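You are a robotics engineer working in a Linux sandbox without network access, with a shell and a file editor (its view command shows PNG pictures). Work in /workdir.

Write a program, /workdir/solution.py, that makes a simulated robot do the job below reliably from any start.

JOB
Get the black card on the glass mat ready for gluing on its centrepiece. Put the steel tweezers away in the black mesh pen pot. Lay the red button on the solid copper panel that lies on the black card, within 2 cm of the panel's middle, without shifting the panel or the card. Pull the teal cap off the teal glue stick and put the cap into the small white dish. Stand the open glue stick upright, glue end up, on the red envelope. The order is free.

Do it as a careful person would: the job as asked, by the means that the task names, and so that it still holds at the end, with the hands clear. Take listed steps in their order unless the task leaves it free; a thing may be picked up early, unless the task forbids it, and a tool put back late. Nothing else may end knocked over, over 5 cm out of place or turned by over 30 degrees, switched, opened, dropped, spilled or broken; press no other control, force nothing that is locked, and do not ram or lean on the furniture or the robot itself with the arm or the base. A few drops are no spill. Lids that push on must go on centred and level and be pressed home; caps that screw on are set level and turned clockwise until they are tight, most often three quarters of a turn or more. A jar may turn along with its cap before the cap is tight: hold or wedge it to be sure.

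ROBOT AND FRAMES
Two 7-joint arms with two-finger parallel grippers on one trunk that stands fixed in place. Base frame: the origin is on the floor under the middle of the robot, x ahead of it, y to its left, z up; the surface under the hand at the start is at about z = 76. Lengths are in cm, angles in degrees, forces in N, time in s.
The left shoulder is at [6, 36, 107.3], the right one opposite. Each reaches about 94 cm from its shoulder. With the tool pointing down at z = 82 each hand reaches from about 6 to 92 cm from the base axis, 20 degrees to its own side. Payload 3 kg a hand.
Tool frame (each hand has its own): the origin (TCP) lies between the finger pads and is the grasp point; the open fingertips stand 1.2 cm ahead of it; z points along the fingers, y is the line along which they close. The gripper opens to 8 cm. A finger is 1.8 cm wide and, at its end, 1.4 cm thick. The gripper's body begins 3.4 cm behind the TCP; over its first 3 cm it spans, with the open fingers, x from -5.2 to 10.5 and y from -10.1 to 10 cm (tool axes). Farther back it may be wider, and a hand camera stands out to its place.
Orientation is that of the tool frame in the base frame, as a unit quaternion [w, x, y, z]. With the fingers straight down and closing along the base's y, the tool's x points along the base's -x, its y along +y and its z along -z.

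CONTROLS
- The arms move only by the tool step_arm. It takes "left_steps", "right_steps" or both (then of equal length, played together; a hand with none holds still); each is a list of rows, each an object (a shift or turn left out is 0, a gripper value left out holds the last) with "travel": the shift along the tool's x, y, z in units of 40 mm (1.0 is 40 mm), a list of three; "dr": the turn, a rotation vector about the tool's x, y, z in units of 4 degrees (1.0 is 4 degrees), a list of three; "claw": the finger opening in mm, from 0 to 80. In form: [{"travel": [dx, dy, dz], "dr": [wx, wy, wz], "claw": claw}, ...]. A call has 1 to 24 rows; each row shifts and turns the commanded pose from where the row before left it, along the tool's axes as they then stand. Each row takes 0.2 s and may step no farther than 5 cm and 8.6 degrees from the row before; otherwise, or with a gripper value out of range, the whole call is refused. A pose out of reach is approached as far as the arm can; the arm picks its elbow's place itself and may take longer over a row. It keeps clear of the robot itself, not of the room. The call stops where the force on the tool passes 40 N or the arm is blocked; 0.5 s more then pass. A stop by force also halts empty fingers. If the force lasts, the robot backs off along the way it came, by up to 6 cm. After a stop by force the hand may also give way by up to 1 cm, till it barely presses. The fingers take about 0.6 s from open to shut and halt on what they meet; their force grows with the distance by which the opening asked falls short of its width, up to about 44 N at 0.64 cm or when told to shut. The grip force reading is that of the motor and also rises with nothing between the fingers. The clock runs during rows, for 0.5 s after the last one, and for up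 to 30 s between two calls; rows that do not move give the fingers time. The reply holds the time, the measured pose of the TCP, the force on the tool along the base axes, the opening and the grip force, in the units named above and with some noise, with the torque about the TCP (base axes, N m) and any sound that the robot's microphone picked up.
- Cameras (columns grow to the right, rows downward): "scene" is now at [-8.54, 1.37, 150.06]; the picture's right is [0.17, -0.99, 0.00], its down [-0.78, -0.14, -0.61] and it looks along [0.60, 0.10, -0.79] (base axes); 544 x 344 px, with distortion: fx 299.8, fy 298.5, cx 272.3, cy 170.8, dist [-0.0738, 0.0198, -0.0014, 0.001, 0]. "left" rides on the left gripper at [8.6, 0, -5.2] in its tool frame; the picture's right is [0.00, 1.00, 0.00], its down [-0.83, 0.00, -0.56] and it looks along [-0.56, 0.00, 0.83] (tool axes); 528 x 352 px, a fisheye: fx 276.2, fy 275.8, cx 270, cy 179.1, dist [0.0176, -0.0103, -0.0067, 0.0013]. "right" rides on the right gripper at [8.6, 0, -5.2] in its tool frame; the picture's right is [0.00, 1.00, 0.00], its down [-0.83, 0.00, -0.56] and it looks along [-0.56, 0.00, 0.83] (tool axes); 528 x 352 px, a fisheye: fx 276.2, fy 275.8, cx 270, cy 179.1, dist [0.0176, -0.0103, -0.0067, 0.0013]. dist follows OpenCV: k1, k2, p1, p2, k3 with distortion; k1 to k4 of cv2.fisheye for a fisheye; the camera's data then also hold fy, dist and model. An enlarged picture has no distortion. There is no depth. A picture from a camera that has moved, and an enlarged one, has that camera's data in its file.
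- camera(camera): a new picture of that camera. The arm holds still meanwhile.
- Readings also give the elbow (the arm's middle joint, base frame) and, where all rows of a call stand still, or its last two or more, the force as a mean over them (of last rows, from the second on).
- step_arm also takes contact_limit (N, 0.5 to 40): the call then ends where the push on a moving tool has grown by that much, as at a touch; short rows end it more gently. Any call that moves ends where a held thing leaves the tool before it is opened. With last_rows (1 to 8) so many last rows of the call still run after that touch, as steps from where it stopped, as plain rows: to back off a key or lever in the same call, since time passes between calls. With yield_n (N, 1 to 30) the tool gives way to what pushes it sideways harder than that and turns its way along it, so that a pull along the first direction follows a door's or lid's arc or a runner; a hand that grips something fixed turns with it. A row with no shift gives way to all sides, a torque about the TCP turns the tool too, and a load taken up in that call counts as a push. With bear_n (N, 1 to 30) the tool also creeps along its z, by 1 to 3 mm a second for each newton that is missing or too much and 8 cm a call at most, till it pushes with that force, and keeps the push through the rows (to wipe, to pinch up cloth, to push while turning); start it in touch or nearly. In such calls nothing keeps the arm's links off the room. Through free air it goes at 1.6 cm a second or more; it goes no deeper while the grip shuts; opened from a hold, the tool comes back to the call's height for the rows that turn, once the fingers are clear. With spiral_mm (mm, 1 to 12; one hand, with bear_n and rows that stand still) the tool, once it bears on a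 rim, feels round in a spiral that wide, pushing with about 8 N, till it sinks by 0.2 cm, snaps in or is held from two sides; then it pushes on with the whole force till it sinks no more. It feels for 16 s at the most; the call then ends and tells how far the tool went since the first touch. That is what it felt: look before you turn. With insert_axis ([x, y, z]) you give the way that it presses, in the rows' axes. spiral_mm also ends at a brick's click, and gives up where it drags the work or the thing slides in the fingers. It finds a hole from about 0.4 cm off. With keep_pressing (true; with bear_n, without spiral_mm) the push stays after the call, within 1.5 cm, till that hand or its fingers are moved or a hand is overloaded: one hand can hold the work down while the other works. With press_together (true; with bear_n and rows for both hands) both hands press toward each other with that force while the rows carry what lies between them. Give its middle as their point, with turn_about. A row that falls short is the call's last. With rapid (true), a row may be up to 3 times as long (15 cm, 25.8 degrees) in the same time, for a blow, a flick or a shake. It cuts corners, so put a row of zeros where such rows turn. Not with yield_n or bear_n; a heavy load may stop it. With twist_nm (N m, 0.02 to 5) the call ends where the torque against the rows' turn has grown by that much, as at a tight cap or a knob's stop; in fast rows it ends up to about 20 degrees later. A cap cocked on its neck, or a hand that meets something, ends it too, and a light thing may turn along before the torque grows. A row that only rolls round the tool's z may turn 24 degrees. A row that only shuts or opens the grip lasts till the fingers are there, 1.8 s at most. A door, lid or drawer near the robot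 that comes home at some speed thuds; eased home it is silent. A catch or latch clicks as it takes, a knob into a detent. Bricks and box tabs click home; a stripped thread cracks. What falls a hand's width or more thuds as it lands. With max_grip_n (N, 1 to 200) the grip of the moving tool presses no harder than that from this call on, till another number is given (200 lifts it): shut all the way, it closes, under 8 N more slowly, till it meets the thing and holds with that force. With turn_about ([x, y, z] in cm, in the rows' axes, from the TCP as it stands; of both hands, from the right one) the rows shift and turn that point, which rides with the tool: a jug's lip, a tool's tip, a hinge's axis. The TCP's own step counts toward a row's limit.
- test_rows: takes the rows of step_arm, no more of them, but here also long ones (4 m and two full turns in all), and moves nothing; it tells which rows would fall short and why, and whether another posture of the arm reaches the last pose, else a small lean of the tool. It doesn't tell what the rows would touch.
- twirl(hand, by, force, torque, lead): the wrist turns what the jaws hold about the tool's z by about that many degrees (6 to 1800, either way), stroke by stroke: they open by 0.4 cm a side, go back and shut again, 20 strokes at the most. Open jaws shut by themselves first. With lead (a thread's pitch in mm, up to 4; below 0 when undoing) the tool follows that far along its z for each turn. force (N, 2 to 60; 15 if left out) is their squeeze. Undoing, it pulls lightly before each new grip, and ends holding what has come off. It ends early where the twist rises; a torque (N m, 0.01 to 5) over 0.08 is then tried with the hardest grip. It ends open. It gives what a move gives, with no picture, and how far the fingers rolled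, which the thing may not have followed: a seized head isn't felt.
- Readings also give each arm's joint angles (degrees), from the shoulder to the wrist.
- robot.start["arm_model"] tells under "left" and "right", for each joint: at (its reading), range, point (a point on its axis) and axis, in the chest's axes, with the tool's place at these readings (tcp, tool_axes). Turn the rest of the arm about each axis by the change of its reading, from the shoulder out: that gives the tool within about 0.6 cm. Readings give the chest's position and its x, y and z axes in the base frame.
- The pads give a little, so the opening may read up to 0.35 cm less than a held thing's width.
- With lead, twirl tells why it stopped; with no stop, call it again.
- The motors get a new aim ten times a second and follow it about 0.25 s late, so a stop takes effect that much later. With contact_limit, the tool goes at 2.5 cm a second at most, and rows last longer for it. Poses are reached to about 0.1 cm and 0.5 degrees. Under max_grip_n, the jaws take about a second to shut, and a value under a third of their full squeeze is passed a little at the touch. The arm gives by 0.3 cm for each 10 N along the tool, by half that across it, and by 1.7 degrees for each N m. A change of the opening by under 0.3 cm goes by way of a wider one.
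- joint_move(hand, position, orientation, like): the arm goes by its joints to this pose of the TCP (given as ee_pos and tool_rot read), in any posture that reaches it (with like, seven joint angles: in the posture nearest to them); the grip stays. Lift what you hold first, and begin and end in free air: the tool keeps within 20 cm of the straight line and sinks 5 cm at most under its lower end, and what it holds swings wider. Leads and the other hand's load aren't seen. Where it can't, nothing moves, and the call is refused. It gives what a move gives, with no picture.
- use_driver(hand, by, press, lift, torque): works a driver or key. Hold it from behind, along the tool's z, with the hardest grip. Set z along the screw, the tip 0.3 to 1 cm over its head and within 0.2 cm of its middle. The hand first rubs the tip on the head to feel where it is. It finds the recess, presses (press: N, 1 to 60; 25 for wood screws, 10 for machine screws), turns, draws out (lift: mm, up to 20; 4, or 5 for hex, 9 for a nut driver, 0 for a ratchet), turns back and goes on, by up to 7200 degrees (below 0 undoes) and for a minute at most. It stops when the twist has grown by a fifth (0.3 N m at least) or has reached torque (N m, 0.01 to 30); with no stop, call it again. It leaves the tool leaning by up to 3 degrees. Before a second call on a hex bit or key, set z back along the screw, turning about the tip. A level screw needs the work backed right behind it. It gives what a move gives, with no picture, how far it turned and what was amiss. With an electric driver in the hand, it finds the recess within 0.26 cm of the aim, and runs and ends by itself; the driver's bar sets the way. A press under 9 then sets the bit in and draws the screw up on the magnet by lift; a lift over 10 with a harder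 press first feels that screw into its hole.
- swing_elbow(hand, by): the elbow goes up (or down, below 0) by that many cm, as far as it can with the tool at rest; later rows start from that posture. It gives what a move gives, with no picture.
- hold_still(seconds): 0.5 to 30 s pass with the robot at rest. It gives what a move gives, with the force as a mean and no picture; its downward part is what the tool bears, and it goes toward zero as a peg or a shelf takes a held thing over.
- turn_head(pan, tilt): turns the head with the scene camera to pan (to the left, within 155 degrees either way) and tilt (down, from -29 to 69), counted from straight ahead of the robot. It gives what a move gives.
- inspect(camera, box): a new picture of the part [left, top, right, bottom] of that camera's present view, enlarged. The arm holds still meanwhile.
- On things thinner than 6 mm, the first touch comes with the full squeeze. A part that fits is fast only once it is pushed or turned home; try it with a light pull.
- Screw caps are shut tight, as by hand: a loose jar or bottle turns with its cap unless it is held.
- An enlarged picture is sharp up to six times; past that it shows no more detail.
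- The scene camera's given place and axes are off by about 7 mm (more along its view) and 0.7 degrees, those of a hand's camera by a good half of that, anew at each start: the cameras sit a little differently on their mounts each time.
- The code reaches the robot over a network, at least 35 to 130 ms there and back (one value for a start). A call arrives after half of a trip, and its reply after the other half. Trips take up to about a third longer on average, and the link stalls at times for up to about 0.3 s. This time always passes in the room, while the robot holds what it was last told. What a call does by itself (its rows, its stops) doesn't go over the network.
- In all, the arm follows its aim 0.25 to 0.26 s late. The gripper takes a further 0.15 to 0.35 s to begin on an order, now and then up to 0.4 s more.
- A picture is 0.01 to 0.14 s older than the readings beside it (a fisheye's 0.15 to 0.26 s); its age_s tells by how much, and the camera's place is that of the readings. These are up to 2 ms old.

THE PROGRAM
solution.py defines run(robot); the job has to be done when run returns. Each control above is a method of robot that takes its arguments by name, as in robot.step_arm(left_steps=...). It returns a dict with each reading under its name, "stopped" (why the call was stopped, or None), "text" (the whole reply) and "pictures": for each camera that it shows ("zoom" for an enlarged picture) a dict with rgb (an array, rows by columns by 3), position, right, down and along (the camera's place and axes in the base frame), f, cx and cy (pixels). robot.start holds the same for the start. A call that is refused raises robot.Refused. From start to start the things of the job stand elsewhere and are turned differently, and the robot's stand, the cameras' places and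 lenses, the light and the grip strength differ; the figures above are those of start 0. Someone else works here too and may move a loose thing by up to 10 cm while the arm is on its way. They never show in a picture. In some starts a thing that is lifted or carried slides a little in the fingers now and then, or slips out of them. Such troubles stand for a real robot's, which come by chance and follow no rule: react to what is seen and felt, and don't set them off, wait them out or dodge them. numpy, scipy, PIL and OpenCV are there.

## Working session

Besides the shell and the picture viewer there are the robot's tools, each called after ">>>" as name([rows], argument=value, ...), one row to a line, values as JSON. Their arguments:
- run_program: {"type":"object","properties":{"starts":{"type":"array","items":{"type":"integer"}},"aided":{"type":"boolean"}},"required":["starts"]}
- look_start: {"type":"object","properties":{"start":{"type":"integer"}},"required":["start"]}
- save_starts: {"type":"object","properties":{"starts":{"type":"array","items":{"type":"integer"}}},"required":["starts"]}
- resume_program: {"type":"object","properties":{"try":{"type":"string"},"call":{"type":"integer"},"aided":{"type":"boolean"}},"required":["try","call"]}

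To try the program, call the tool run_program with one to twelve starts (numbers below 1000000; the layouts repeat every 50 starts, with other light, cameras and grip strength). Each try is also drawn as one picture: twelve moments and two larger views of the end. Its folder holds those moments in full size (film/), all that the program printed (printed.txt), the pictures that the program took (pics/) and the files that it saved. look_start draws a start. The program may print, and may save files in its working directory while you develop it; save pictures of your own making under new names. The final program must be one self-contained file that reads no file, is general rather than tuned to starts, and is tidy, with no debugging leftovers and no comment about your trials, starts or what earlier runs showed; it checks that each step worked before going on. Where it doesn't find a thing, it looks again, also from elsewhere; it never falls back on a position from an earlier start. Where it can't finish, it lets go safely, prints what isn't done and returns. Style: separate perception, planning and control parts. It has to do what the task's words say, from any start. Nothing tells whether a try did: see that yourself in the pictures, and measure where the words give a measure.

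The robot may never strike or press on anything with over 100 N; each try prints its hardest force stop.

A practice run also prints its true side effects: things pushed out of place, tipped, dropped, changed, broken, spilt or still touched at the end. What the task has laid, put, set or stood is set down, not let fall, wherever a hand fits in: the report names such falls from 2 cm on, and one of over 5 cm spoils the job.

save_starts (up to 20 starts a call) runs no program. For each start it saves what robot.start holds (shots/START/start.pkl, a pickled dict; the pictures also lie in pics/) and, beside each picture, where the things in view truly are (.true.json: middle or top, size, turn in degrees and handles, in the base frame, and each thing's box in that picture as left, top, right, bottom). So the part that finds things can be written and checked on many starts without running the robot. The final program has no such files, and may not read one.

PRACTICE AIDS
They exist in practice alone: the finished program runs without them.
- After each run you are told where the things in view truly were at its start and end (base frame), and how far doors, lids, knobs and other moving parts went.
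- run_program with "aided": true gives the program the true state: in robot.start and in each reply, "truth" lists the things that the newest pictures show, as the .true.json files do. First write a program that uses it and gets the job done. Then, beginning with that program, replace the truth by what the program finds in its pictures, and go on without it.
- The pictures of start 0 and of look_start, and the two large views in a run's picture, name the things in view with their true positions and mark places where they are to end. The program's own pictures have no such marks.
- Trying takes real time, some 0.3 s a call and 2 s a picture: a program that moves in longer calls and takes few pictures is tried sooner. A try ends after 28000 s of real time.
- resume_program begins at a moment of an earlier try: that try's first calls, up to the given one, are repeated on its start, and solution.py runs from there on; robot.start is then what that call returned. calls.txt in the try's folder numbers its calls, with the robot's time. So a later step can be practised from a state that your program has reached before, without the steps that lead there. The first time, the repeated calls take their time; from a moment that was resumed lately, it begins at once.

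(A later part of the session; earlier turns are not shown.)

```bash
cd /workdir; ls; ls runs | tail -20; wc -l src/*.py; cat build.sh
```

```text
__pycache__
build.sh
dev
pics
runs
shots
solution.py
src
start0
view
017_start69
018_start64
018_start70
018_start72
018_start73
018_start74
018_start75
018_start76
018_start77
018_start78
018_start79
019_start5
020_start0
021_start64
022_start16
023_start100
023_start104
023_start112
023_start114
023_start162
  204 src/a_common.py
  146 src/b1_views.py
  145 src/b2_search.py
   92 src/b3_shapes.py
   77 src/b4_calibration.py
  199 src/b5_eyes.py
  255 src/c2_grips.py
  314 src/c_planning.py
  124 src/d_control.py
  412 src/e_job.py
 1968 total
#!/bin/bash
# build.sh truth|dev|final
cd /workdir
case $1 in
 truth) cat src/a_common.py dev/truth_eyes.py src/c_planning.py src/c2_grips.py src/d_control.py src/e_job.py $2 dev/spy.py > solution.py;;
 dev) cat src/a_common.py src/b*.py src/c_planning.py src/c2_grips.py src/d_control.py src/e_job.py $2 dev/spy.py > solution.py;;
 final) cat src/a_common.py src/b*.py src/c_planning.py src/c2_grips.py src/d_control.py src/e_job.py > solution.py;;
esac
python3 -m py_compile solution.py && wc -l solution.py
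```

```bash
cd /workdir; cat src/a_common.py src/e_job.py
```

```text
"""Gets a card ready for gluing: button on the copper panel, tweezers in the pen pot,
glue stick opened and stood on the envelope, its cap in the dish.

The parts, in order: the things and their measures, perception (pictures to poses),
planning (poses to collision-free motions), control (motions to robot calls), and the job.
Lengths are in cm, angles in degrees, forces in N; a pose is a 4 x 4 matrix in the base frame.
"""
import copy
import itertools
import time
from dataclasses import dataclass, field, replace
from functools import cached_property

import cv2
import numpy as np
from scipy.optimize import least_squares
from scipy.spatial.transform import Rotation

# ======================================================================================
# The things and their measures
# ======================================================================================

DESK = 76.0
MAT = DESK + 0.5
DESK_EDGE = 46.2                        # from the mat's middle to the desk's near edge
WORK_AREA = (12.0, 104.0, -46.0, 54.0)  # x from, x to, y from, y to

BUTTON_RADIUS, BUTTON_HEIGHT = 1.06, 0.38
TWEEZERS_LENGTH, TWEEZERS_HEIGHT = 12.0, 0.55
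STICK_RADIUS, STICK_SHOULDER, STICK_LENGTH, GLUE_RADIUS = 1.22, 6.4, 8.7, 0.92
CAP_RADIUS, CAP_LENGTH = 1.25, 3.3
CAPPED_LENGTH = STICK_SHOULDER + CAP_LENGTH
POT_RADIUS, POT_FOOT_RADIUS, POT_HEIGHT, POT_FLOOR = 4.0, 3.65, 9.8, 0.35
PEN_RADIUS, PEN_LENGTH, PEN_CAP_LENGTH = 0.5, 14.1, 4.4
DISH_RADIUS, DISH_FLOOR_RADIUS, DISH_HEIGHT, DISH_FLOOR = 5.5, 3.3, 2.4, 0.8
PANEL_SIZE, CARD_SIZE, ENVELOPE_SIZE, MAT_SIZE = (11.7, 7.8), (14.3, 10.4), (16.2, 11.4), (61.0, 38.0)

X, Y, Z = np.eye(3)


@dataclass
class Thing:
    """Where a thing is.

    The origin is the middle of its underside, except for the tweezers and the cap (their
    middle). The tweezers' x points to the handle, the stick's z to its glue end and the
    cap's z to its closed end.
    """
    name: str
    pose: np.ndarray
    capped: bool = False                      # of the stick
    pens: list = field(default_factory=list)  # of the pot: (foot, top) of each pen
    evidence: float = 0.0                     # of the lying cap: that its ends have been told apart

    @property
    def at(self):
        return self.pose[:3, 3]

    @property
    def upright(self):
        return abs(self.pose[2, 2]) > 0.8

    @property
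    def lying(self):
        """Whether it is a long thing on its side."""
        return self.upright if self.name == 'tweezers' else not self.upright

    def balls(self):
        """Its bulk as rows of x, y, z, radius in its own frame."""
        if self.name == 'button':
            return np.array([[0.8 * np.cos(a), 0.8 * np.sin(a), 0.2, 0.25] for a in np.arange(8) * np.pi / 4])
        if self.name == 'tweezers':
            return np.array([[x, 0, 0, np.interp(x, [-6, -2, 1, 6], [0.1, 0.6, 0.65, 0.4])] for x in np.linspace(-5.9, 5.6, 13)])
        if self.name == 'cap':
            return np.array([[0, 0, z, CAP_RADIUS] for z in (-0.6, 0.6)])
        length = CAPPED_LENGTH if self.capped else STICK_LENGTH
        return np.array([[0, 0, z, CAP_RADIUS] for z in np.linspace(1.1, length - 1.1, 7)])


class Setback(Exception):
    """A step did not work; the job goes on from what is then seen and felt."""


class LostSight(Setback):
    """A thing is no longer where it was believed to be."""


class Slip(LostSight):
    """A thing has left the fingers; thing is where it was held last."""

    def __init__(self, thing):
        super().__init__(f'the {thing.name} slipped out of the fingers')
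        self.thing = thing


def unit(v):
    return np.asarray(v, float) / np.linalg.norm(v, axis=-1, keepdims=True)


def heading(angle):
    a = np.radians(angle)
    return np.stack([np.cos(a), np.sin(a), np.zeros_like(a)], -1)


def shift(offset):
    pose = np.eye(4)
    pose[:3, 3] = offset
    return pose


def turn(axis, angle):
    pose = np.eye(4)
    pose[:3, :3] = Rotation.from_rotvec(axis * angle, degrees=True).as_matrix()
    return pose


def as_pose(numbers):
    """Three shifts and a rotation vector as a pose; stacks give stacks."""
    numbers = np.asarray(numbers, float)
    poses = np.broadcast_to(np.eye(4), numbers.shape[:-1] + (4, 4)).copy()
    poses[..., :3, :3] = Rotation.from_rotvec(numbers[..., 3:], degrees=True).as_matrix()
    poses[..., :3, 3] = numbers[..., :3]
    return poses


def frame(origin, z, x):
    """The pose with this origin and z axis, and its x axis as near to x as can be."""
    z = unit(z)
    x = unit(x - z * np.dot(x, z))
    pose = shift(origin)
    pose[:3, :3] = np.stack([x, np.cross(z, x), z], 1)
    return pose


def backed(pose, distance):
    return pose @ shift(-distance * Z)


def lifted(pose, height):
    return shift(height * Z) @ pose


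def inverse(pose):
    return np.linalg.inv(pose)


def carry(poses, points):
    """Points (k, 3) of a frame, for one pose or a stack of them, in the base frame."""
    return points @ np.swapaxes(poses[..., :3, :3], -1, -2) + poses[..., None, :3, 3]


def apart(a, b):
    """Distance and angle between two poses."""
    angle = np.degrees(Rotation.from_matrix(a[:3, :3].T @ b[:3, :3]).magnitude())
    return np.linalg.norm(a[:3, 3] - b[:3, 3]), angle


def level_distance(a, b):
    return np.linalg.norm(np.asarray(a)[..., :2] - np.asarray(b)[..., :2], axis=-1)


def between(a, b, shares):
    """Poses along the straight way from pose a to pose b."""
    shares = np.asarray(shares, float)[:, None]
    swing = Rotation.from_matrix(a[:3, :3].T @ b[:3, :3]).as_rotvec()
    poses = np.tile(np.eye(4), (len(shares), 1, 1))
    poses[:, :3, :3] = a[:3, :3] @ Rotation.from_rotvec(swing * shares).as_matrix()
    poses[:, :3, 3] = a[:3, 3] + (b[:3, 3] - a[:3, 3]) * shares
    return poses


def distance_to_rod(points, a, b):
    along = np.clip((points - a) @ (b - a) / ((b - a) @ (b - a)), 0, 1)
    return np.linalg.norm(points - a - along[..., None] * (b - a), axis=-1)


def box_points(low, high, spacing):
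    """Points all over the faces of a box."""
    ticks = [np.linspace(a, b, max(2, int(np.ceil((b - a) / spacing)) + 1)) for a, b in zip(low, high)]
    points = np.array(list(itertools.product(*ticks)))
    return points[(np.isclose(points, low) | np.isclose(points, high)).any(1)]


# The hand in its tool frame, as boxes (low corner, high corner).
FINGERTIP = 1.2
HAND_BOXES = [
    ((-2.1, -10.3, -6.5), (2.1, 10.3, -3.5)),    # body, front
    ((-2.9, -10.3, -12.5), (2.9, 10.3, -6.5)),   # body, back
    ((-2.4, -8.8, -15.3), (2.4, 8.8, -12.5)),    # wrist grip
    ((-5.2, -1.8, -8.4), (-3.0, 1.8, -4.6)),     # block
    ((7.4, -1.3, -8.4), (10.5, 1.3, -5.3)),      # camera
    ((2.9, -0.6, -9.8), (7.4, 0.6, -7.8)),       # its bracket
]


def finger_boxes(gap):
    boxes = []
    for side in (-1, 1):
        for inner, outer, back, front in ((0.0, 1.4, -1.0, FINGERTIP), (0.8, 2.7, -3.5, -1.0)):
            y0, y1 = sorted((side * (gap / 2 + inner), side * (gap / 2 + outer)))
            boxes.append(((-0.9, y0, back), (0.9, y1, front)))
    return boxes


# ======================================================================================
# The job
# ======================================================================================

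GOALS = {'button': 'the button on the middle of the copper panel',
         'tweezers': 'the tweezers in the pen pot',
         'stick': 'the open glue stick upright on the envelope',
         'cap': 'the cap in the dish'}
PLACES = {'button': 'panel', 'tweezers': 'pot', 'stick': 'envelope', 'cap': 'dish'}
MOST_PICKS = 7  # tries to pick one thing up
PATIENCE = 4    # setbacks in a row before a load is put aside


def say(text):
    print(text)


def has_moved(before, now):
    turned = apart(before.pose, now.pose)[1] if now.lying else 0.0
    pens = max((np.abs(np.subtract(a, b)).max() for a, b in zip(before.pens, now.pens)), default=0.0)
    return level_distance(before.at, now.at) > 1.0 or turned > (20.0 if now.name == 'cap' else 8.0) or pens > 1.5


def is_done(name, things):
    thing, place = things.get(name), things.get(PLACES[name])
    if thing is None or place is None:
        return False
    if name == 'stick':
        offset = np.abs(carry(inverse(place.pose), thing.at[None])[0, :2])
        return thing.upright and not thing.capped and (offset < np.array(ENVELOPE_SIZE) / 2 - STICK_RADIUS).all()
    return level_distance(thing.at, place.at) < {'button': 1.5, 'tweezers': POT_RADIUS, 'cap': DISH_RADIUS - CAP_RADIUS}[name]


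class Job:
    def __init__(self, robot):
        self.robot = robot
        readings = dict(robot.start)
        self.left, self.right = self.arms = [Arm(robot, side, readings) for side in ('left', 'right')]
        self.eyes = Eyes(robot, self.arms)
        self.things = {}
        self.fallen = set()  # what has slipped and not been set down since
        self.setbacks = 0  # in a row
        self.chance = np.random.default_rng(0)

    # ---- Getting an arm somewhere ----------------------------------------------------

    def other(self, arm):
        return self.left if arm is self.right else self.right

    def room(self, arm, gap=None, skip=None, into=None, mate=None, close_by=False):
        """mate: a posture of the other arm, if not its present one; close_by: the hands work together."""
        things = [thing for name, thing in self.things.items() if name != skip]
        other = self.other(arm)
        balls = other.model.all_balls(other.posture if mate is None else mate)
        return Room(things, arm.model, gap or arm.gap, arm.load, balls, not close_by, into)

    def room_alone(self, arm, **options):
        return self.room(arm, mate=self.other(arm).model.parked, **options)

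    def travel(self, arm, posture):
        """To a posture by the joints, or else straight to its pose. Returns whether there was a way."""
        route = plan_swing(self.room(arm), arm.posture, posture)
        if route is not None and all(arm.swing(via) for via in route):
            return True
        glide = plan_glide(self.room(arm), arm.posture, arm.model.poses(posture[None])[0])
        if glide is None or np.abs(glide[1] - posture).max() > 45:
            return False
        arm.move(*glide[0])
        return True

    def swing(self, arm, posture):
        """Travels to a posture; the other arm makes way if need be."""
        mate = self.other(arm)
        if not (self.travel(arm, posture) or self.travel(mate, mate.model.parked) and self.travel(arm, posture)):
            raise Setback(f'no clear way for the {arm.side} arm')

    def park(self, arm):
        """To its own side, where it is in no way and hides nothing."""
        if np.abs(arm.model.parked - arm.posture).max() > 8:
            self.swing(arm, arm.model.parked)

    def can_follow(self, room, posture, poses, tolerance=0.0):
        postures, followed = room.model.follow(posture[None], path_through(poses, piece_counts(poses))[None])
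        return followed[0] and room.slack(postures[0]).min() >= -tolerance

    def go_to(self, arm, poses, postures, room):
        """To the first of the poses, in a posture from which the rest can be followed."""
        mate = self.other(arm)
        if mate.load is None or self.room(arm).arm_slack(postures).min() < min(1.0, room.arm_slack(postures).min()):
            self.park(mate)
        if arm.load is not None or np.abs(postures[0] - arm.posture).max() < 25:
            glide = plan_glide(self.room(arm), arm.posture, poses[0])
            if (glide and arm.model.strain(glide[1]) < arm.model.strain(postures[0]) + 1.0
                    and self.can_follow(room, glide[1], poses)):
                arm.move(*glide[0])
                return
        self.swing(arm, postures[0])
        if apart(arm.aim, poses[0])[0] > 0.3:
            arm.move(poses[0])

    def vary(self):
        """A cost by chance, so that what has failed is tried in another way."""
        return self.chance.uniform(0, 0.4 * self.setbacks)

    def choose(self, arms, reaches, **room_options):
        """The best arm and reach, with the room that was assumed. arms gives each arm's extra cost."""
        options = []
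        for arm, extra in arms.items():
            room = self.room_alone(arm, **room_options)
            rated = rate(reaches, room)[:40]
            if rated:
                in_the_way = self.room(arm).arm_slack(np.array([reach.postures[0] for reach in rated])) < 0
                for reach, crossed in zip(rated, in_the_way):
                    travel = np.abs(reach.postures[0] - arm.posture).max() / 300 + 0.5 * crossed
                    options.append((reach.cost + travel + extra + self.vary(), arm, reach, room))
        if not options:
            raise Setback('no way to reach it clear of other things')
        return min(options, key=lambda option: option[0])[1:]

    def retreat(self, arm, start, length=7.0):
        arm.move(start, plan_retreat(self.room(arm), arm.posture, start, length), step=1.5)

    def back_off(self, arm, opening):
        """Lets go and takes the hand away without touching what it held."""
        arm.open(opening)
        self.retreat(arm, backed(arm.aim, 5.0))

    # ---- Looking ---------------------------------------------------------------------

    def tour(self, arms, wider):
        """Pictures of the desk from the lookouts."""
        for arm in self.arms:
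            if arm.aim[2, 3] > TRAVEL_HEIGHT + 10:
                arm.move(lifted(arm.aim, TRAVEL_HEIGHT - arm.aim[2, 3]))  # out from between the lamps
        views = []
        for arm in arms:
            self.park(self.other(arm))
            if arm.load is None:
                arm.open(8.0)
            for posture, strain in zip(*arm.model.solve(np.array(lookouts(arm.model.sign, wider)))):
                if np.isfinite(strain) and self.room(arm).slack(posture[None])[0] > 0:
                    self.swing(arm, posture)
                    views.append(self.eyes.take(arm))
        return views

    def survey(self):
        """Finds everything anew; for what is missing it looks from elsewhere too."""
        arms = [arm for arm in self.arms if arm.load is None] or self.arms
        held = {arm.load.name for arm in self.arms if arm.load}
        views = []
        for effort in ('usual', 'wider', 'guess'):
            if effort != 'guess':
                views += self.tour(arms, effort == 'wider')
            found = self.eyes.survey(views, self.things, held, effort == 'guess') if self.eyes.calibrate(views) else {}
            missing = (set(GOALS) | set(PLACES.values())) - set(found) - held
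            stick = found.get('stick') or next((arm.load for arm in self.arms if arm.load and arm.load.name == 'stick'), None)
            if stick is None or stick.capped:
                missing.discard('cap')
            self.things.update(found)
            if not missing:
                break
        for name in missing:
            say(f'the {name} is nowhere to be seen')
            self.things.pop(name, None)

    def look_again(self, arm, name):
        """Updates the named thing and what stands near it; returns whether it was seen."""
        seen = self.eyes.close_look(arm, name, self.things)
        self.things.update(seen)
        return name in seen

    def home_in(self, name, arms, make_reaches, prepare=None, **room_options):
        """Goes along a reach up to its last but one pose, looking at the named thing on the way.

        The reach follows small corrections; where the thing has been moved, it is planned anew.
        Returns the arm and the last pose.
        """
        for attempt in range(5):
            if name not in self.things:
                raise LostSight(f'the {name} has not been found')
            arm, reach, room = self.choose(arms, make_reaches(self.things[name]), **room_options)
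            poses, planned, load = reach.poses, self.things[name], arm.load
            if prepare:
                prepare(arm)
            self.go_to(arm, poses, reach.postures, room)
            for stage in range(len(poses) - 1):
                seen = self.look_again(arm, name)
                if not seen and stage == 0:
                    raise LostSight(f'the {name} is not in sight')
                doubtful = not seen and attempt < 2  # the fingers may hide it from near by, if it is there each time from afar
                now = self.things[name]
                change = now.pose @ inverse(planned.pose) if now.lying else shift(now.at - planned.at)
                slide = load.pose @ inverse(arm.load.pose) if load else np.eye(4)
                ahead = [arm.aim] + [change @ pose @ slide for pose in poses[stage + 1:]]
                clear = self.can_follow(self.room(arm, **room_options), arm.posture, ahead, 0.3)
                if doubtful or has_moved(planned, now) or not clear:
                    say(f'things have changed on the way to the {name}; planning anew')
                    if stage:
                        arm.move(came_from)
                    break
                if len(ahead) == 2:
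                    return arm, ahead[-1]
                came_from = arm.aim
                if arm.creep(ahead[1], limit=5.0):
                    arm.move(came_from)
                    raise Setback(f'touched something on the way to the {name}')
        raise Setback(f'could not get lined up with the {name}')

    # ---- Picking up and setting down -------------------------------------------------

    def trouble_ahead(self, arm, thing):
        """The cost of putting the stick or the tweezers in their place, if this arm picks them up."""
        name, place = thing.name, self.things[PLACES[thing.name]]
        if name not in ('stick', 'tweezers'):
            return 0.0
        last = self.other(arm) if name == 'tweezers' or thing.capped and thing.upright else arm
        room = self.room_alone(last, gap=WIDTH[name][1], skip=name, into=place.name)
        rated = rate(ways_to_place(Thing(name, inverse(last_grip(name))), place), room)
        return rated[0].cost if rated else 10.0

    def pick(self, name):
        arms = {arm: self.trouble_ahead(arm, self.things[name]) for arm in self.arms}
        opening, mat = OPENING[name], self.things['mat']
        grips = grips_on(self.things[name], opening, mat)
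        if not any(rate(grips, self.room_alone(arm, gap=opening, skip=name, into='dish')) for arm in self.arms):
            opening -= 0.9  # it lies in a tight place
        arm, grip = self.home_in(name, arms, lambda thing: grips_on(thing, opening, mat), lambda arm: arm.open(opening),
                                 gap=opening, skip=name, into='dish')
        thing = self.things[name]
        if name in ('button', 'tweezers'):
            in_place = not arm.creep(lifted(grip, 0.8)) and arm.feel_down(1.6) and arm.pose[2, 3] < grip[2, 3] + 0.7
            thing = replace(thing, pose=lifted(thing.pose, arm.pose[2, 3] - grip[2, 3]))
        else:
            in_place = not arm.creep(grip)
        if not (in_place and arm.grip(thing, *WIDTH[name])):
            self.back_off(arm, opening)
            raise Setback(f'missed the {name}')
        del self.things[name]
        self.retreat(arm, lifted(arm.aim, 0.6), min(HOVER[name], 7.0))
        say(f'holding the {name}')

    def set_down(self, arm, pose, above=1.9, below=1.5):
        """Lowers the load until it rests, near the expected pose, and lets go."""
        name = arm.load.name
        touched = arm.creep(lifted(pose, 0.9), limit=2.5, step=0.25) or arm.feel_down(0.9 + below)
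        if not touched or arm.pose[2, 3] - pose[2, 3] > above:
            arm.move(lifted(arm.aim, 14.0 if name == 'tweezers' else 3.0), step=1.5)
            raise Setback(f'the {name} did not come to rest at the right height')
        if name == 'button':
            arm.move(lifted(arm.aim, 0.2))  # so that the opening fingers do not drag the panel
        self.things[name] = arm.held()
        self.fallen.discard(name)
        self.back_off(arm, arm.width + RELEASE[name])
        if not self.look_again(arm, name):
            raise LostSight(f'the {name} is not where it was set down')
        say(f'set the {name} down')

    def put_in_place(self, arm):
        name = PLACES[arm.load.name]
        _, pose = self.home_in(name, {arm: 0.0}, lambda place: ways_to_place(arm.load, place),
                               gap=arm.width + RELEASE[arm.load.name], into=name)
        self.set_down(arm, pose)

    def put_aside(self, arm):
        """Sets the load down on a bare part of the desk."""
        rooms = [Room(self.things.values(), hand.model, OPENING[arm.load.name]) for hand in self.arms]
        _, reach, room = self.choose({arm: 0.0}, ways_aside(arm.load, self.things, rooms))
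        self.go_to(arm, reach.poses, reach.postures, room)
        arm.creep(reach.poses[1])
        self.set_down(arm, reach.poses[2])

    # ---- Work for two hands ----------------------------------------------------------

    def meet(self, holder):
        """Brings the other hand to grip what the holder has. Returns that hand."""
        taker, name = self.other(holder), holder.load.name
        pairs = meetings(holder.load, taker.model.sign, self.things)
        holder_room = self.room_alone(holder)
        firsts = {reach.tag: reach for reach in rate([pair[0] for pair in pairs], holder_room)}
        seconds = rate([pair[1] for pair in pairs if pair[1].tag in firsts], self.room_alone(taker, gap=OPENING[name]))
        for second in sorted(seconds, key=lambda reach: reach.cost + firsts[reach.tag].cost + self.vary()):
            first = firsts[second.tag]
            if self.room(taker, mate=first.postures[-1], close_by=True).arm_slack(second.postures).min() >= 0:
                break
        else:
            raise Setback('no room for the hands to meet')
        self.go_to(holder, first.poses[::-1], first.postures[::-1], holder_room)
        taker.open(OPENING[name])
        far = backed(second.poses[0], 6)
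        if not self.travel(taker, taker.model.converge(second.postures[:1], far[None], 6)[0][0]):
            raise Setback(f'no clear way for the {taker.side} arm')
        in_thing = inverse(first.poses[-1] @ holder.load.pose) @ second.poses[-1]
        taker.move(second.poses[0])
        holder.load = self.eyes.look_at_load(holder, taker)
        grip = holder.pose @ holder.load.pose @ in_thing
        if taker.creep(backed(grip, 4.0)) or taker.creep(grip) or not taker.grip(holder.held(), *WIDTH[name]):
            taker.open(OPENING[name])
            taker.move(backed(taker.aim, 12.0), step=1.5)
            raise Setback(f'the {taker.side} hand did not get hold of the {name}')
        return taker

    def hand_over_tweezers(self, holder):
        self.meet(holder)
        holder.open(3.0)
        holder.move(backed(holder.aim, 9.0), step=1.5)

    def pull_cap(self, holder):
        """The other hand takes the stick's body, and the holder draws the cap off."""
        taker = self.meet(holder)
        stick, whole = taker.held(), holder.load
        cap = Thing('cap', inverse(holder.pose) @ stick.pose @ shift((STICK_SHOULDER + CAP_LENGTH / 2) * Z))
        holder.load, holder.heard, axis = None, '', stick.pose[:3, 2]
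        try:
            holder.move(shift(1.0 * axis) @ holder.aim, step=0.2)
            holder.move(shift((PULL - 1.0) * axis) @ holder.aim, step=0.6)
        except Setback:
            if 'pop' not in holder.heard:
                holder.open(OPENING['stick'])
                holder.move(backed(holder.aim, 9.0), step=1.5)
                raise
        holder.move(backed(holder.aim, 6.0), step=1.5)
        parted = 'pop' in holder.heard or holder.gripping and taker.gripping
        holder.load, taker.load.capped = cap if parted else whole, not parted
        holder.check_load()
        taker.check_load()
        say('pulled the cap off')

    # ---- The whole -------------------------------------------------------------------

    def carry_on(self, arm):
        """The next step for what this hand holds."""
        load = arm.load
        if self.setbacks >= PATIENCE + 3:
            self.let_go(arm)
        elif self.setbacks >= PATIENCE or not can_stand(load):
            self.put_aside(arm)
        elif load.name == 'tweezers' and load.pose[2, 0] > -0.8:
            self.hand_over_tweezers(arm)
        elif load.capped and inverse(load.pose)[2, 3] > STICK_SHOULDER:
            self.pull_cap(arm)
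        else:
            self.put_in_place(arm)

    def wants_work(self, name):
        """Whether a thing has yet to be put in its place; what fell there by chance is set down properly."""
        if name not in self.things or PLACES[name] not in self.things:
            return False
        return not is_done(name, self.things) or name in self.fallen or self.things[name].lying

    def note_slip(self, thing):
        """Tweezers that hung over the pot's mouth are in the pot, unless they are seen elsewhere."""
        pot = self.things.get('pot')
        if thing.name == 'tweezers' and not thing.lying and pot and level_distance(thing.at, pot.at) < POT_RADIUS:
            self.things['tweezers'] = replace(thing, pose=lifted(thing.pose, pot.at[2] + TWEEZERS_LENGTH / 2 - thing.at[2]))
        elif thing.name != 'tweezers':
            self.fallen.add(thing.name)

    def let_go(self, arm):
        """The last resort: lowers the load where it is until it rests, and opens the hand."""
        arm.creep(lifted(arm.aim, DESK - arm.aim[2, 3]), limit=2.5)
        self.back_off(arm, arm.width + RELEASE[arm.load.name])

    def finish(self):
        """Empties the hands, takes them out of the way and tells how the job stands."""
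        for step in (self.put_aside, self.let_go, self.park):
            for arm in self.arms:
                if arm.load or step == self.park:
                    try:
                        step(arm)
                    except Setback as setback:
                        say(f'setback: {setback}')
        for name, goal in GOALS.items():
            say(f'{"done" if is_done(name, self.things) else "NOT done"}: {goal}')

    def work(self):
        picks = dict.fromkeys(GOALS, 0)
        stale, checked = True, False
        while self.setbacks < 3 * PATIENCE:
            holding = [arm for arm in self.arms if arm.load]
            todo = [name for name in GOALS if self.wants_work(name) and picks[name] < MOST_PICKS]
            try:
                for arm in holding:
                    arm.check_load()
                if stale:
                    stale, checked = False, True
                    self.survey()
                    continue
                elif holding:
                    checked = False
                    self.carry_on(max(holding, key=lambda arm: arm.load.name == 'stick'))
                elif todo:
                    self.setbacks = picks[todo[0]]
                    picks[todo[0]] += 1
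                    checked = False
                    self.pick(todo[0])
                elif not checked:
                    stale = True
                else:
                    break
                self.setbacks = 0
            except Setback as setback:
                say(f'setback: {setback}')
                self.setbacks += 1
                stale = isinstance(setback, LostSight)
                if isinstance(setback, Slip):
                    self.note_slip(setback.thing)


def run(robot):
    job = Job(robot)
    job.work()
    job.finish()
```

```bash
cd /workdir; cat src/b1_views.py src/b2_search.py src/b3_shapes.py
```

```text
# ======================================================================================
# Perception
# ======================================================================================

# ---- Pictures -------------------------------------------------------------------------

WOOD = np.array([0.42, 0.345, 0.235])  # the desk's colour, to which every picture is balanced


@dataclass(eq=False)
class Camera:
    """What has been learnt about a hand's camera."""
    mount: np.ndarray = field(default_factory=lambda: np.eye(4))  # its true pose in the frame of the given one
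    gains: np.ndarray = field(default_factory=lambda: np.ones(3))  # that take its colour cast out


def ramp(values, zero, one):
    return np.clip((values - zero) / (one - zero), 0, 1)


def hue_and_saturation(rgb):
    red, green, blue = np.moveaxis(rgb, -1, 0)
    top = np.maximum(red, np.maximum(green, blue))
    hue = np.degrees(np.arctan2(3 ** 0.5 * (green - blue), 2 * red - green - blue))
    return hue, (top - np.minimum(red, np.minimum(green, blue))) / (top + 0.02)


def steel_map(rgb, scale):
    """Dull grey that is darker and more purple than the mat around it, or that crosses something coloured."""
    def odd(length):
        return int(length * scale) | 1

    coarse = np.clip(rgb * 160, 1, 255).astype(np.uint8)
    smooth = cv2.blur(cv2.medianBlur(coarse, odd(0.4)) / np.float32(160), (3, 3))
    around = cv2.medianBlur(coarse, odd(8.0)) / np.float32(160)
    red, green, blue = np.moveaxis(np.log(smooth / around), -1, 0)
    on_mat = ramp(green, 0.0, -0.18) * (0.2 + 0.8 * ramp(np.minimum(red, blue) - green, 0.0, 0.04))
    saturation, light = hue_and_saturation(smooth)[1], smooth.mean(2)
    tint = np.log(smooth[..., 0] * smooth[..., 2] / smooth[..., 1] ** 2)
    anywhere = ramp(tint, -0.06, -0.01) * ramp(light, 1.05, 0.85)
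    steel = np.maximum(on_mat, anywhere) * ramp(saturation, 0.3, 0.2) * ramp(light, 0.33, 0.45)
    return cv2.morphologyEx(steel, cv2.MORPH_OPEN, np.ones((3, 3)))


def colour_maps(rgb, scale):
    """How much each pixel is of each colour, from 0 to 1.

    The desk has a brightness of about 1 in the picture, and about scale pixels to a cm.
    """
    hue, saturation = hue_and_saturation(rgb)
    light = rgb.mean(2)

    def tinted(middle, spread, weak, strong):
        return ramp(np.abs((hue - middle + 180) % 360 - 180), spread + 3, spread - 3) * ramp(saturation, weak, strong)

    grey = ramp(saturation, 0.36, 0.24)
    maps = {'red': tinted(-4, 14, 0.24, 0.38),
            'copper': tinted(19, 10, 0.50, 0.66),
            'yellow': tinted(40, 12, 0.56, 0.68),
            'teal': tinted(175, 28, 0.18, 0.34),
            'grey': grey * ramp(light, 0.25, 0.45),
            'white': grey * ramp(light, 0.75, 1.15),
            'black': ramp(light, 0.62, 0.3) * ramp(saturation * light, 0.2, 0.12),
            'steel': steel_map(rgb, scale)}
    bluish = cv2.blur((rgb[..., 2] - rgb[..., 1]) / (rgb[..., 0] + 0.02), (3, 3))
    maps['scarlet'] = maps['red'] * ramp(bluish, 0.008, -0.012)  # the button's red, but not the envelope's
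    pink = tinted(6, 12, 0.1, 0.18) * ramp(saturation, 0.5, 0.4) * ramp(light, 0.9, 1.05)
    maps['scarlet or glare'] = np.maximum(np.maximum(maps['scarlet'], pink), 0.6 * ramp(light, 1.3, 1.5))
    maps['teal or label'] = np.maximum(maps['teal'], 0.7 * maps['grey'])
    return {name: values.astype(np.float32) for name, values in maps.items()}


class View:
    """One picture of a hand's fisheye camera."""

    IMAGE_CIRCLE = 1.03  # in focal lengths

    def __init__(self, picture, camera):
        self.camera = camera
        self.rgb = cv2.GaussianBlur(picture['rgb'].astype(np.float32), (0, 0), 0.6)
        self.given = frame(picture['position'], picture['along'], np.asarray(picture['right']))
        self.focal = np.array([picture['f'], picture['fy']])
        self.centre = np.array([picture['cx'], picture['cy']])
        self.dist = np.asarray(picture['dist'])
        rows, columns = np.indices(self.rgb.shape[:2])
        radii = np.hypot(columns - self.centre[0], rows - self.centre[1])
        self.open = (radii < self.IMAGE_CIRCLE * self.focal[0]).astype(np.float32)  # 1 where nothing is in the way

    @property
    def pose(self):
        return self.given @ self.camera.mount

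    @property
    def eye(self):
        return self.pose[:3, 3]

    @cached_property
    def balanced(self):
        rgb = self.rgb * self.camera.gains.astype(np.float32)
        return rgb / np.float32(np.percentile(rgb[self.open > 0].mean(1), 70))

    @cached_property
    def colours(self):
        return colour_maps(self.balanced, self.focal[0] / np.clip(self.eye[2] - DESK, 11, 30))

    def _bend(self, angles):
        return angles * np.polyval(np.r_[self.dist[::-1], 1], angles ** 2)

    def project(self, points):
        pose = self.pose
        local = (points - pose[:3, 3]) @ pose[:3, :3]
        off_axis = np.sqrt(local[..., 0] ** 2 + local[..., 1] ** 2) + 1e-9
        angles = np.minimum(np.arctan2(off_axis, local[..., 2]), 1.35)
        return self.centre + self.focal * local[..., :2] * (self._bend(angles) / off_axis)[..., None]

    def bearings(self, pixels):
        """Directions of pixels in the camera's own frame."""
        flat = (pixels - self.centre) / self.focal
        bent = np.linalg.norm(flat, axis=-1, keepdims=True) + 1e-9
        table = np.linspace(0, 1.35, 400)
        angles = np.interp(bent, self._bend(table), table)
        return np.concatenate([flat / bent * np.sin(angles), np.cos(angles)], -1)

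    def distance(self, points):
        return np.linalg.norm(points - self.eye, axis=-1)

    def trust(self, points):
        """The weight of this view for things at these points: the nearer, the more it shows."""
        return np.minimum(1.0, 32.0 / self.distance(points)) ** 4

    @staticmethod
    def sample(image, pixels):
        grid = pixels.reshape(-1, pixels.shape[-2], 2).astype(np.float32)
        values = cv2.remap(image, grid, None, cv2.INTER_LINEAR, borderMode=cv2.BORDER_CONSTANT)
        return values.reshape(pixels.shape[:-1] + image.shape[2:])

    def without(self, bodies):
        """This view with what lies behind some convex bodies left out; each is given by points on it."""
        mask = np.zeros(self.open.shape, np.uint8)
        for points in bodies:
            ahead = points[unit(points - self.eye) @ self.pose[:3, 2] > 0.25]
            if len(ahead) > 2:
                cv2.fillConvexPoly(mask, cv2.convexHull(self.project(ahead).round().astype(np.int32)), 1)
        view = copy.copy(self)
        view.open = self.open * (cv2.dilate(mask, np.ones((7, 7))) == 0)
        return view


# ---- Fitting shapes to pictures -------------------------------------------------------

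@dataclass
class Shape:
    """What a thing looks like, in its own frame."""
    hull: np.ndarray      # points whose convex hull is its outline
    colour: str           # that tells its inside from the outside along the outline
    patches: list         # (colour, points, weight); a weight below 0 means that the colour does not belong there
    spacing: float        # of the places at which a search tries it
    enough: float         # the likeness at which it counts as found
    yaws: range = (0,)    # in which a search tries it
    rest: np.ndarray = field(default_factory=lambda: np.eye(4))  # its pose on a surface; its first patch lies over the origin
    least_seen: float = 0.4  # the share of it that has to be in view
    crispness: float = 0.5   # the share of its likeness that rests on its outline

    @property
    def middle(self):
        return self.hull.mean(0)

    @property
    def reach(self):
        return np.linalg.norm(self.hull - self.middle, axis=1).max()


def level_grid(area, spacing, height):
    x0, x1, y0, y1 = area
    return np.stack(np.broadcast_arrays(np.arange(x0, x1, spacing), np.arange(y0, y1, spacing)[:, None], height), -1).copy()


def outline(shape, pose, view, count=48):
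    """Points along the outline that a view sees, and their outward directions, in the shape's frame."""
    eye = carry(inverse(pose), view.eye[None])[0]
    axes = frame(eye, shape.middle - eye, np.array([0.8, 0.5, 0.33]))[:3, :3]
    local = (shape.hull - eye) @ axes
    flat = local[:, :2] / np.maximum(local[:, 2:], 0.5)
    corners = cv2.convexHull(flat.astype(np.float32), returnPoints=False)[:, 0]
    corners = np.r_[corners, corners[0]]
    run = np.r_[0, np.cumsum(np.linalg.norm(np.diff(flat[corners], axis=0), axis=1))]
    places = np.interp((np.arange(count) + 0.5) / count * run[-1], run, np.arange(len(run)))
    starts, ends = shape.hull[corners[places.astype(int)]], shape.hull[corners[places.astype(int) + 1]]
    points = starts + (ends - starts) * (places % 1)[:, None]
    across = unit(np.cross(ends - starts, points - eye))
    return points, across * np.sign(((points - shape.middle) * across).sum(1, keepdims=True))


def pooled(sightings, prior=0.25):
    """The mean of what several views show, each as (values, whether seen, trust); what none shows is the prior."""
    doubt = 0.04
    total = sum(trust * (values * seen).mean(-1) for values, seen, trust in sightings)
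    weight = sum(trust * seen.mean(-1) for _, seen, trust in sightings)
    return (total + doubt * prior) / (weight + doubt)


def colour_likeness(views, patches, poses, least_seen=0.5):
    """For each pose, from 0 to 1: how well the patches have their colours, if that share of them is in view."""
    likeness, shares = np.ones(len(poses)), []
    for colour, points, weight in patches:
        places, sightings = carry(poses, points), []
        for view in views:
            pixels = view.project(places)
            sightings.append((view.sample(view.colours[colour], pixels), view.sample(view.open, pixels), view.trust(places[:, 0])))
        likeness *= np.maximum(0, (weight < 0) + weight * pooled(sightings, prior=0.25 * (weight > 0)))
        shares.append(np.minimum(1, sum(seen * trust[:, None] for _, seen, trust in sightings) / 0.15).mean(1))
    return likeness ** (1 / len(patches)) * np.minimum(1, np.mean(shares, 0) / least_seen) ** 2


def edge_likeness(views, shape, poses, blur):
    """For each of some poses that lie close together, from 0 to 1: how well the outline runs along edges."""
    typical, sightings = poses[len(poses) // 2], []
    for view in views:
        points, outward = outline(shape, typical, view)
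        width = np.maximum(blur, 1.4 * view.distance(carry(typical, points)) / view.focal[0])[:, None]
        pixels = view.project(carry(poses, np.vstack([points - width * outward, points + width * outward])))
        inner, outer = np.split(np.log(view.sample(view.balanced, pixels) + 0.05), 2, axis=1)
        step = inner - outer
        step = step.mean(-1) ** 2 + 6 * step.var(-1)
        inner, outer = np.split(view.sample(view.colours[shape.colour], pixels), 2, axis=1)
        seen = np.minimum(*np.split(view.sample(view.open, pixels), 2, axis=1))
        sightings.append(((step / (step + 0.04) + inner - outer) / 2, seen, view.trust(poses[:, :3, 3])))
    return np.maximum(pooled(sightings), 0)


def refine(views, shape, pose, about, motions, first_step, stiffness=0.0):
    """The best pose nearby, and its likeness.

    motions: the ways in which it may move (shifts and turns in the frame about), each scaled to about 1 cm.
    stiffness: the likeness that a move by 1 cm has to gain.
    """
    ticks = np.array(list(itertools.product(range(-2, 3), repeat=len(motions))))
    amounts, step = np.zeros(len(motions)), first_step
    while True:
        tried = amounts + step * ticks
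        poses = about @ as_pose(tried @ motions) @ inverse(about) @ pose
        likeness = (colour_likeness(views, shape.patches, poses, shape.least_seen) ** (1 - shape.crispness)
                    * edge_likeness(views, shape, poses, 0.7 * step) ** shape.crispness)
        best = np.argmax(likeness - stiffness * np.linalg.norm(tried, axis=1))
        if step < 0.06:
            return poses[best], likeness[best]
        amounts, step = tried[best], step / 2


def level_motions(shape):
    """The ways in which a shape can move on the desk and look different."""
    return np.diag([1, 1, 0, 0, 0, 70 / shape.reach])[[0, 1, 5] if len(shape.yaws) > 1 else [0, 1]]


def distinct_best(poses, likeness, shape, count):
    """The best poses that are not near each other."""
    places, chosen = carry(poses, shape.hull), []
    while len(chosen) < count and likeness.max(initial=0) > 0.35:
        best = likeness.argmax()
        chosen.append(poses[best])
        likeness = np.where(np.abs(places - places[best]).max((1, 2)) < 0.6 + shape.reach / 4, 0, likeness)
    return chosen


def locate(views, shape, area, level, expected=None):
    """Where a shape that rests within an area fits best: (pose, likeness), or (None, 0).

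    level gives the height of the surface at points. The expected pose gets the benefit of the doubt.
    """
    grid = level_grid(area, shape.spacing, DESK)
    grid[..., 2] = level(grid)
    colour, points, _ = shape.patches[0]
    keys = grid + Z * carry(shape.rest, points)[:, 2].mean()
    shown = pooled([(view.sample(view.colours[colour], pixels)[..., None], view.sample(view.open, pixels)[..., None], view.trust(keys))
                    for view in views for pixels in [view.project(keys)]], prior=0.0)
    spots = grid[cv2.dilate(shown.astype(np.float32), np.ones((3, 3))) > 0.35]
    places = np.tile(np.eye(4), (len(spots), 1, 1))
    places[:, :3, 3] = spots
    starts = [] if expected is None else [expected]
    if len(spots):
        poses = [places @ turn(Z, yaw) @ shape.rest for yaw in shape.yaws]
        likeness = [colour_likeness(views, shape.patches, stack, shape.least_seen) for stack in poses]
        starts += distinct_best(np.concatenate(poses), np.concatenate(likeness), shape, 6)
    fits = [(0.0, None, 0.0)]
    for start in starts:
        about = shift(carry(start, shape.middle[None])[0])
        pose, likeness = refine(views, shape, start, about, level_motions(shape), max(0.4, shape.spacing / 2))
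        as_expected = start is expected and apart(pose, start)[0] < 0.8
        if carry(pose, shape.middle[None])[0, 0] > area[0]:
            fits.append((likeness + 0.025 * as_expected, pose, likeness + 0.08 * as_expected))
    return max(fits, key=lambda fit: fit[0])[1:]


# ---- What the things look like --------------------------------------------------------

def rings(*circles, count=12):
    """Points on circles about the z axis, each given as (radius, height)."""
    return np.vstack([radius * heading(np.arange(count) * 360 / count) + height * Z for radius, height in circles])


def turned_hull(*circles):
    return rings(*circles, count=40)


def border(size, outward, spacing=3.0):
    """Points all round a level rectangle, so far outside of it."""
    half = np.r_[np.divide(size, 2) + outward, 0]
    points = np.unique(box_points(-half, half + Z, spacing) * [1, 1, 0], axis=0)
    return points[np.isclose(np.abs(points), half)[:, :2].any(1)]


def rod(start, end, count):
    return np.linspace(start, end, count)


def mirrored(*points):
    return np.array([(x, side * y, z) for x, y, z in points for side in (-1, 1)])


def tweezers_shape():
    top = mirrored((-5.8, 0.06, -0.1), (-2, 0.4, 0.2), (0.6, 0.62, 0.25), (3, 0.52, 0.1), (5.6, 0.42, -0.1), (6, 0.22, -0.15))
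    body = mirrored(*rod((-1, 0.25, 0.25), (3.5, 0.2, 0), 6))
    legs = np.vstack([rod((-4.8, 0, -0.1), (-2.8, 0, 0), 4), mirrored(*rod((-2.2, 0.12, 0.1), (-1, 0.2, 0.2), 2))])
    around = mirrored((-3.5, 0.9, 0), (-2, 1.2, 0), (0, 1.4, 0), (2, 1.4, 0), (4, 1.2, 0), (5.5, 1.1, 0), (6.6, 0.2, -0.2))
    handle = mirrored(*rod((4.3, 0.26, 0), (5.6, 0.22, -0.1), 3))
    beside_point = mirrored(*rod((-4.6, 0.42, -0.1), (-5.8, 0.3, -0.1), 3))
    patches = [('steel', body, 1), ('steel', legs, 1), ('steel', around, -1.3), ('steel', handle, 1), ('steel', beside_point, -0.8)]
    return Shape(np.vstack([top, top * [1, 1, 0] - 0.2 * Z]), 'steel', patches, 0.45, 0.6, range(0, 360, 6),
                 shift(TWEEZERS_HEIGHT / 2 * Z), least_seen=0.85, crispness=0.25)


def stick_shape(capped):
    label = ('teal or label', rod(0.6 * Z, 5.6 * Z, 6), 1)
    if capped:
        hull = turned_hull((STICK_RADIUS, 0), (CAP_RADIUS, CAPPED_LENGTH))
        patches = [('teal', rings((0.7, 7.0), (0.7, 9.3), count=6), 1), label, ('teal', rings((2.3, 8.5)), -1)]
    else:
        hull = turned_hull((STICK_RADIUS, 0), (STICK_RADIUS, STICK_SHOULDER), (GLUE_RADIUS, STICK_LENGTH))
        patches = [('teal', rings((1.05, 6.1)), 1), ('white', rings((0.5, 8.4), count=6), 1), label, ('teal', rings((2.3, 5.0)), -1)]
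    return Shape(hull, 'teal', patches, 0.45, 0.48, least_seen=0.85)


def lying(shape):
    """A round shape on its side."""
    key = shape.patches[0][1][:, 2].mean()
    beyond = [('teal', rod((0, -0.6, z), (0, 0.6, z), 3), -1) for z in (shape.hull[:, 2].min() - 1.5, shape.hull[:, 2].max() + 1.5)]
    return replace(shape, patches=shape.patches + beyond, enough=max(shape.enough, 0.55), yaws=range(0, 360, 12),
                   rest=shift((-key, 0, CAP_RADIUS)) @ turn(Y, 90))


def sheet_shape(size, colour, surround, spacing, enough, rest=0.0):
    """A flat rectangle; surround is the patch just outside of it."""
    inside = np.vstack([border(size, -size[1] / 12, size[1] / 4), border(size, -size[1] / 3.5, size[1] / 4)])
    return Shape(border(size, 0, 100), colour, [(colour, inside, 1), surround], spacing, enough, range(0, 180, 10), shift(rest * Z))


SHAPES = {
    'mat': sheet_shape(MAT_SIZE, 'grey', ('grey', border(MAT_SIZE, 3.0, 8), -1), 3.0, 0.45),
    'envelope': sheet_shape(ENVELOPE_SIZE, 'red', ('red', border(ENVELOPE_SIZE, 0.9), -1.5), 1.2, 0.62),
    'panel': sheet_shape(PANEL_SIZE, 'copper', ('black', border(PANEL_SIZE, 0.65), 1), 0.8, 0.6, rest=0.1),
    'dish': Shape(turned_hull((DISH_RADIUS, DISH_HEIGHT), (3.0, 0)), 'white',
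                  [('white', rings((3.0, DISH_HEIGHT), (4.7, DISH_HEIGHT)), 1), ('white', rings((6.4, DISH_HEIGHT), count=24), -0.7)], 0.8, 0.58),
    'pot': Shape(turned_hull((POT_RADIUS, POT_HEIGHT), (POT_RADIUS, POT_HEIGHT - 0.4), (POT_FOOT_RADIUS, 0)), 'black',
                 [('black', rings((1.8, POT_FLOOR), (3.1, POT_FLOOR)), 1), ('black', rings((3.85, POT_HEIGHT - 0.15), count=24), 1),
                  ('black', rings((5.0, 0), count=24), -1)], 0.4, 0.5),
    'button': Shape(turned_hull((0.9, 0.08), (BUTTON_RADIUS, 0.2), (BUTTON_RADIUS, 0.3), (0.9, 0.43)), 'scarlet',
                    [('scarlet or glare', rings((0.35, BUTTON_HEIGHT), (0.8, BUTTON_HEIGHT), count=8), 1),
                     ('scarlet', rings((1.7, 0.1), count=24), -3)], 0.4, 0.62, least_seen=0.8),
    'tweezers': tweezers_shape(),
    'capped stick': stick_shape(True),
    'open stick': stick_shape(False),
    'cap': Shape(turned_hull((CAP_RADIUS, -CAP_LENGTH / 2), (CAP_RADIUS, CAP_LENGTH / 2)), 'teal',
                 [('teal', rings((0.7, -1.1), (0.7, 1.1), count=6), 1), ('teal', rings((2.4, 0.5)), -1)], 0.5, 0.58,
                 rest=shift(CAP_LENGTH / 2 * Z), least_seen=0.8),
}

# A pen stands on the pot's floor by the wall and leans on the far side of the rim; its z points to its cap.
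PEN_POSES = np.array([frame(foot, 3.02 * heading(bearing) + POT_HEIGHT * Z - foot, Z)
                      for bearing in range(0, 360, 3) for skew in range(-48, 49, 6)
                      for foot in [0.64 * Z - 2.95 * heading(bearing - skew)]])
PEN_PATCHES = [[(colour, rings(*((0.3, PEN_LENGTH - back) for back in (0.4, 1.6, 2.8, 4.0)), count=4), 1),
                ('grey', rings(*((0.25, height) for height in (2.5, 4.5, 6.5, 8.0, 9.2)), count=3), 1),
                (colour, rings((1.2, PEN_LENGTH - 1), (1.2, PEN_LENGTH - 3), count=6), -0.7)] for colour in ('red', 'yellow')]
```

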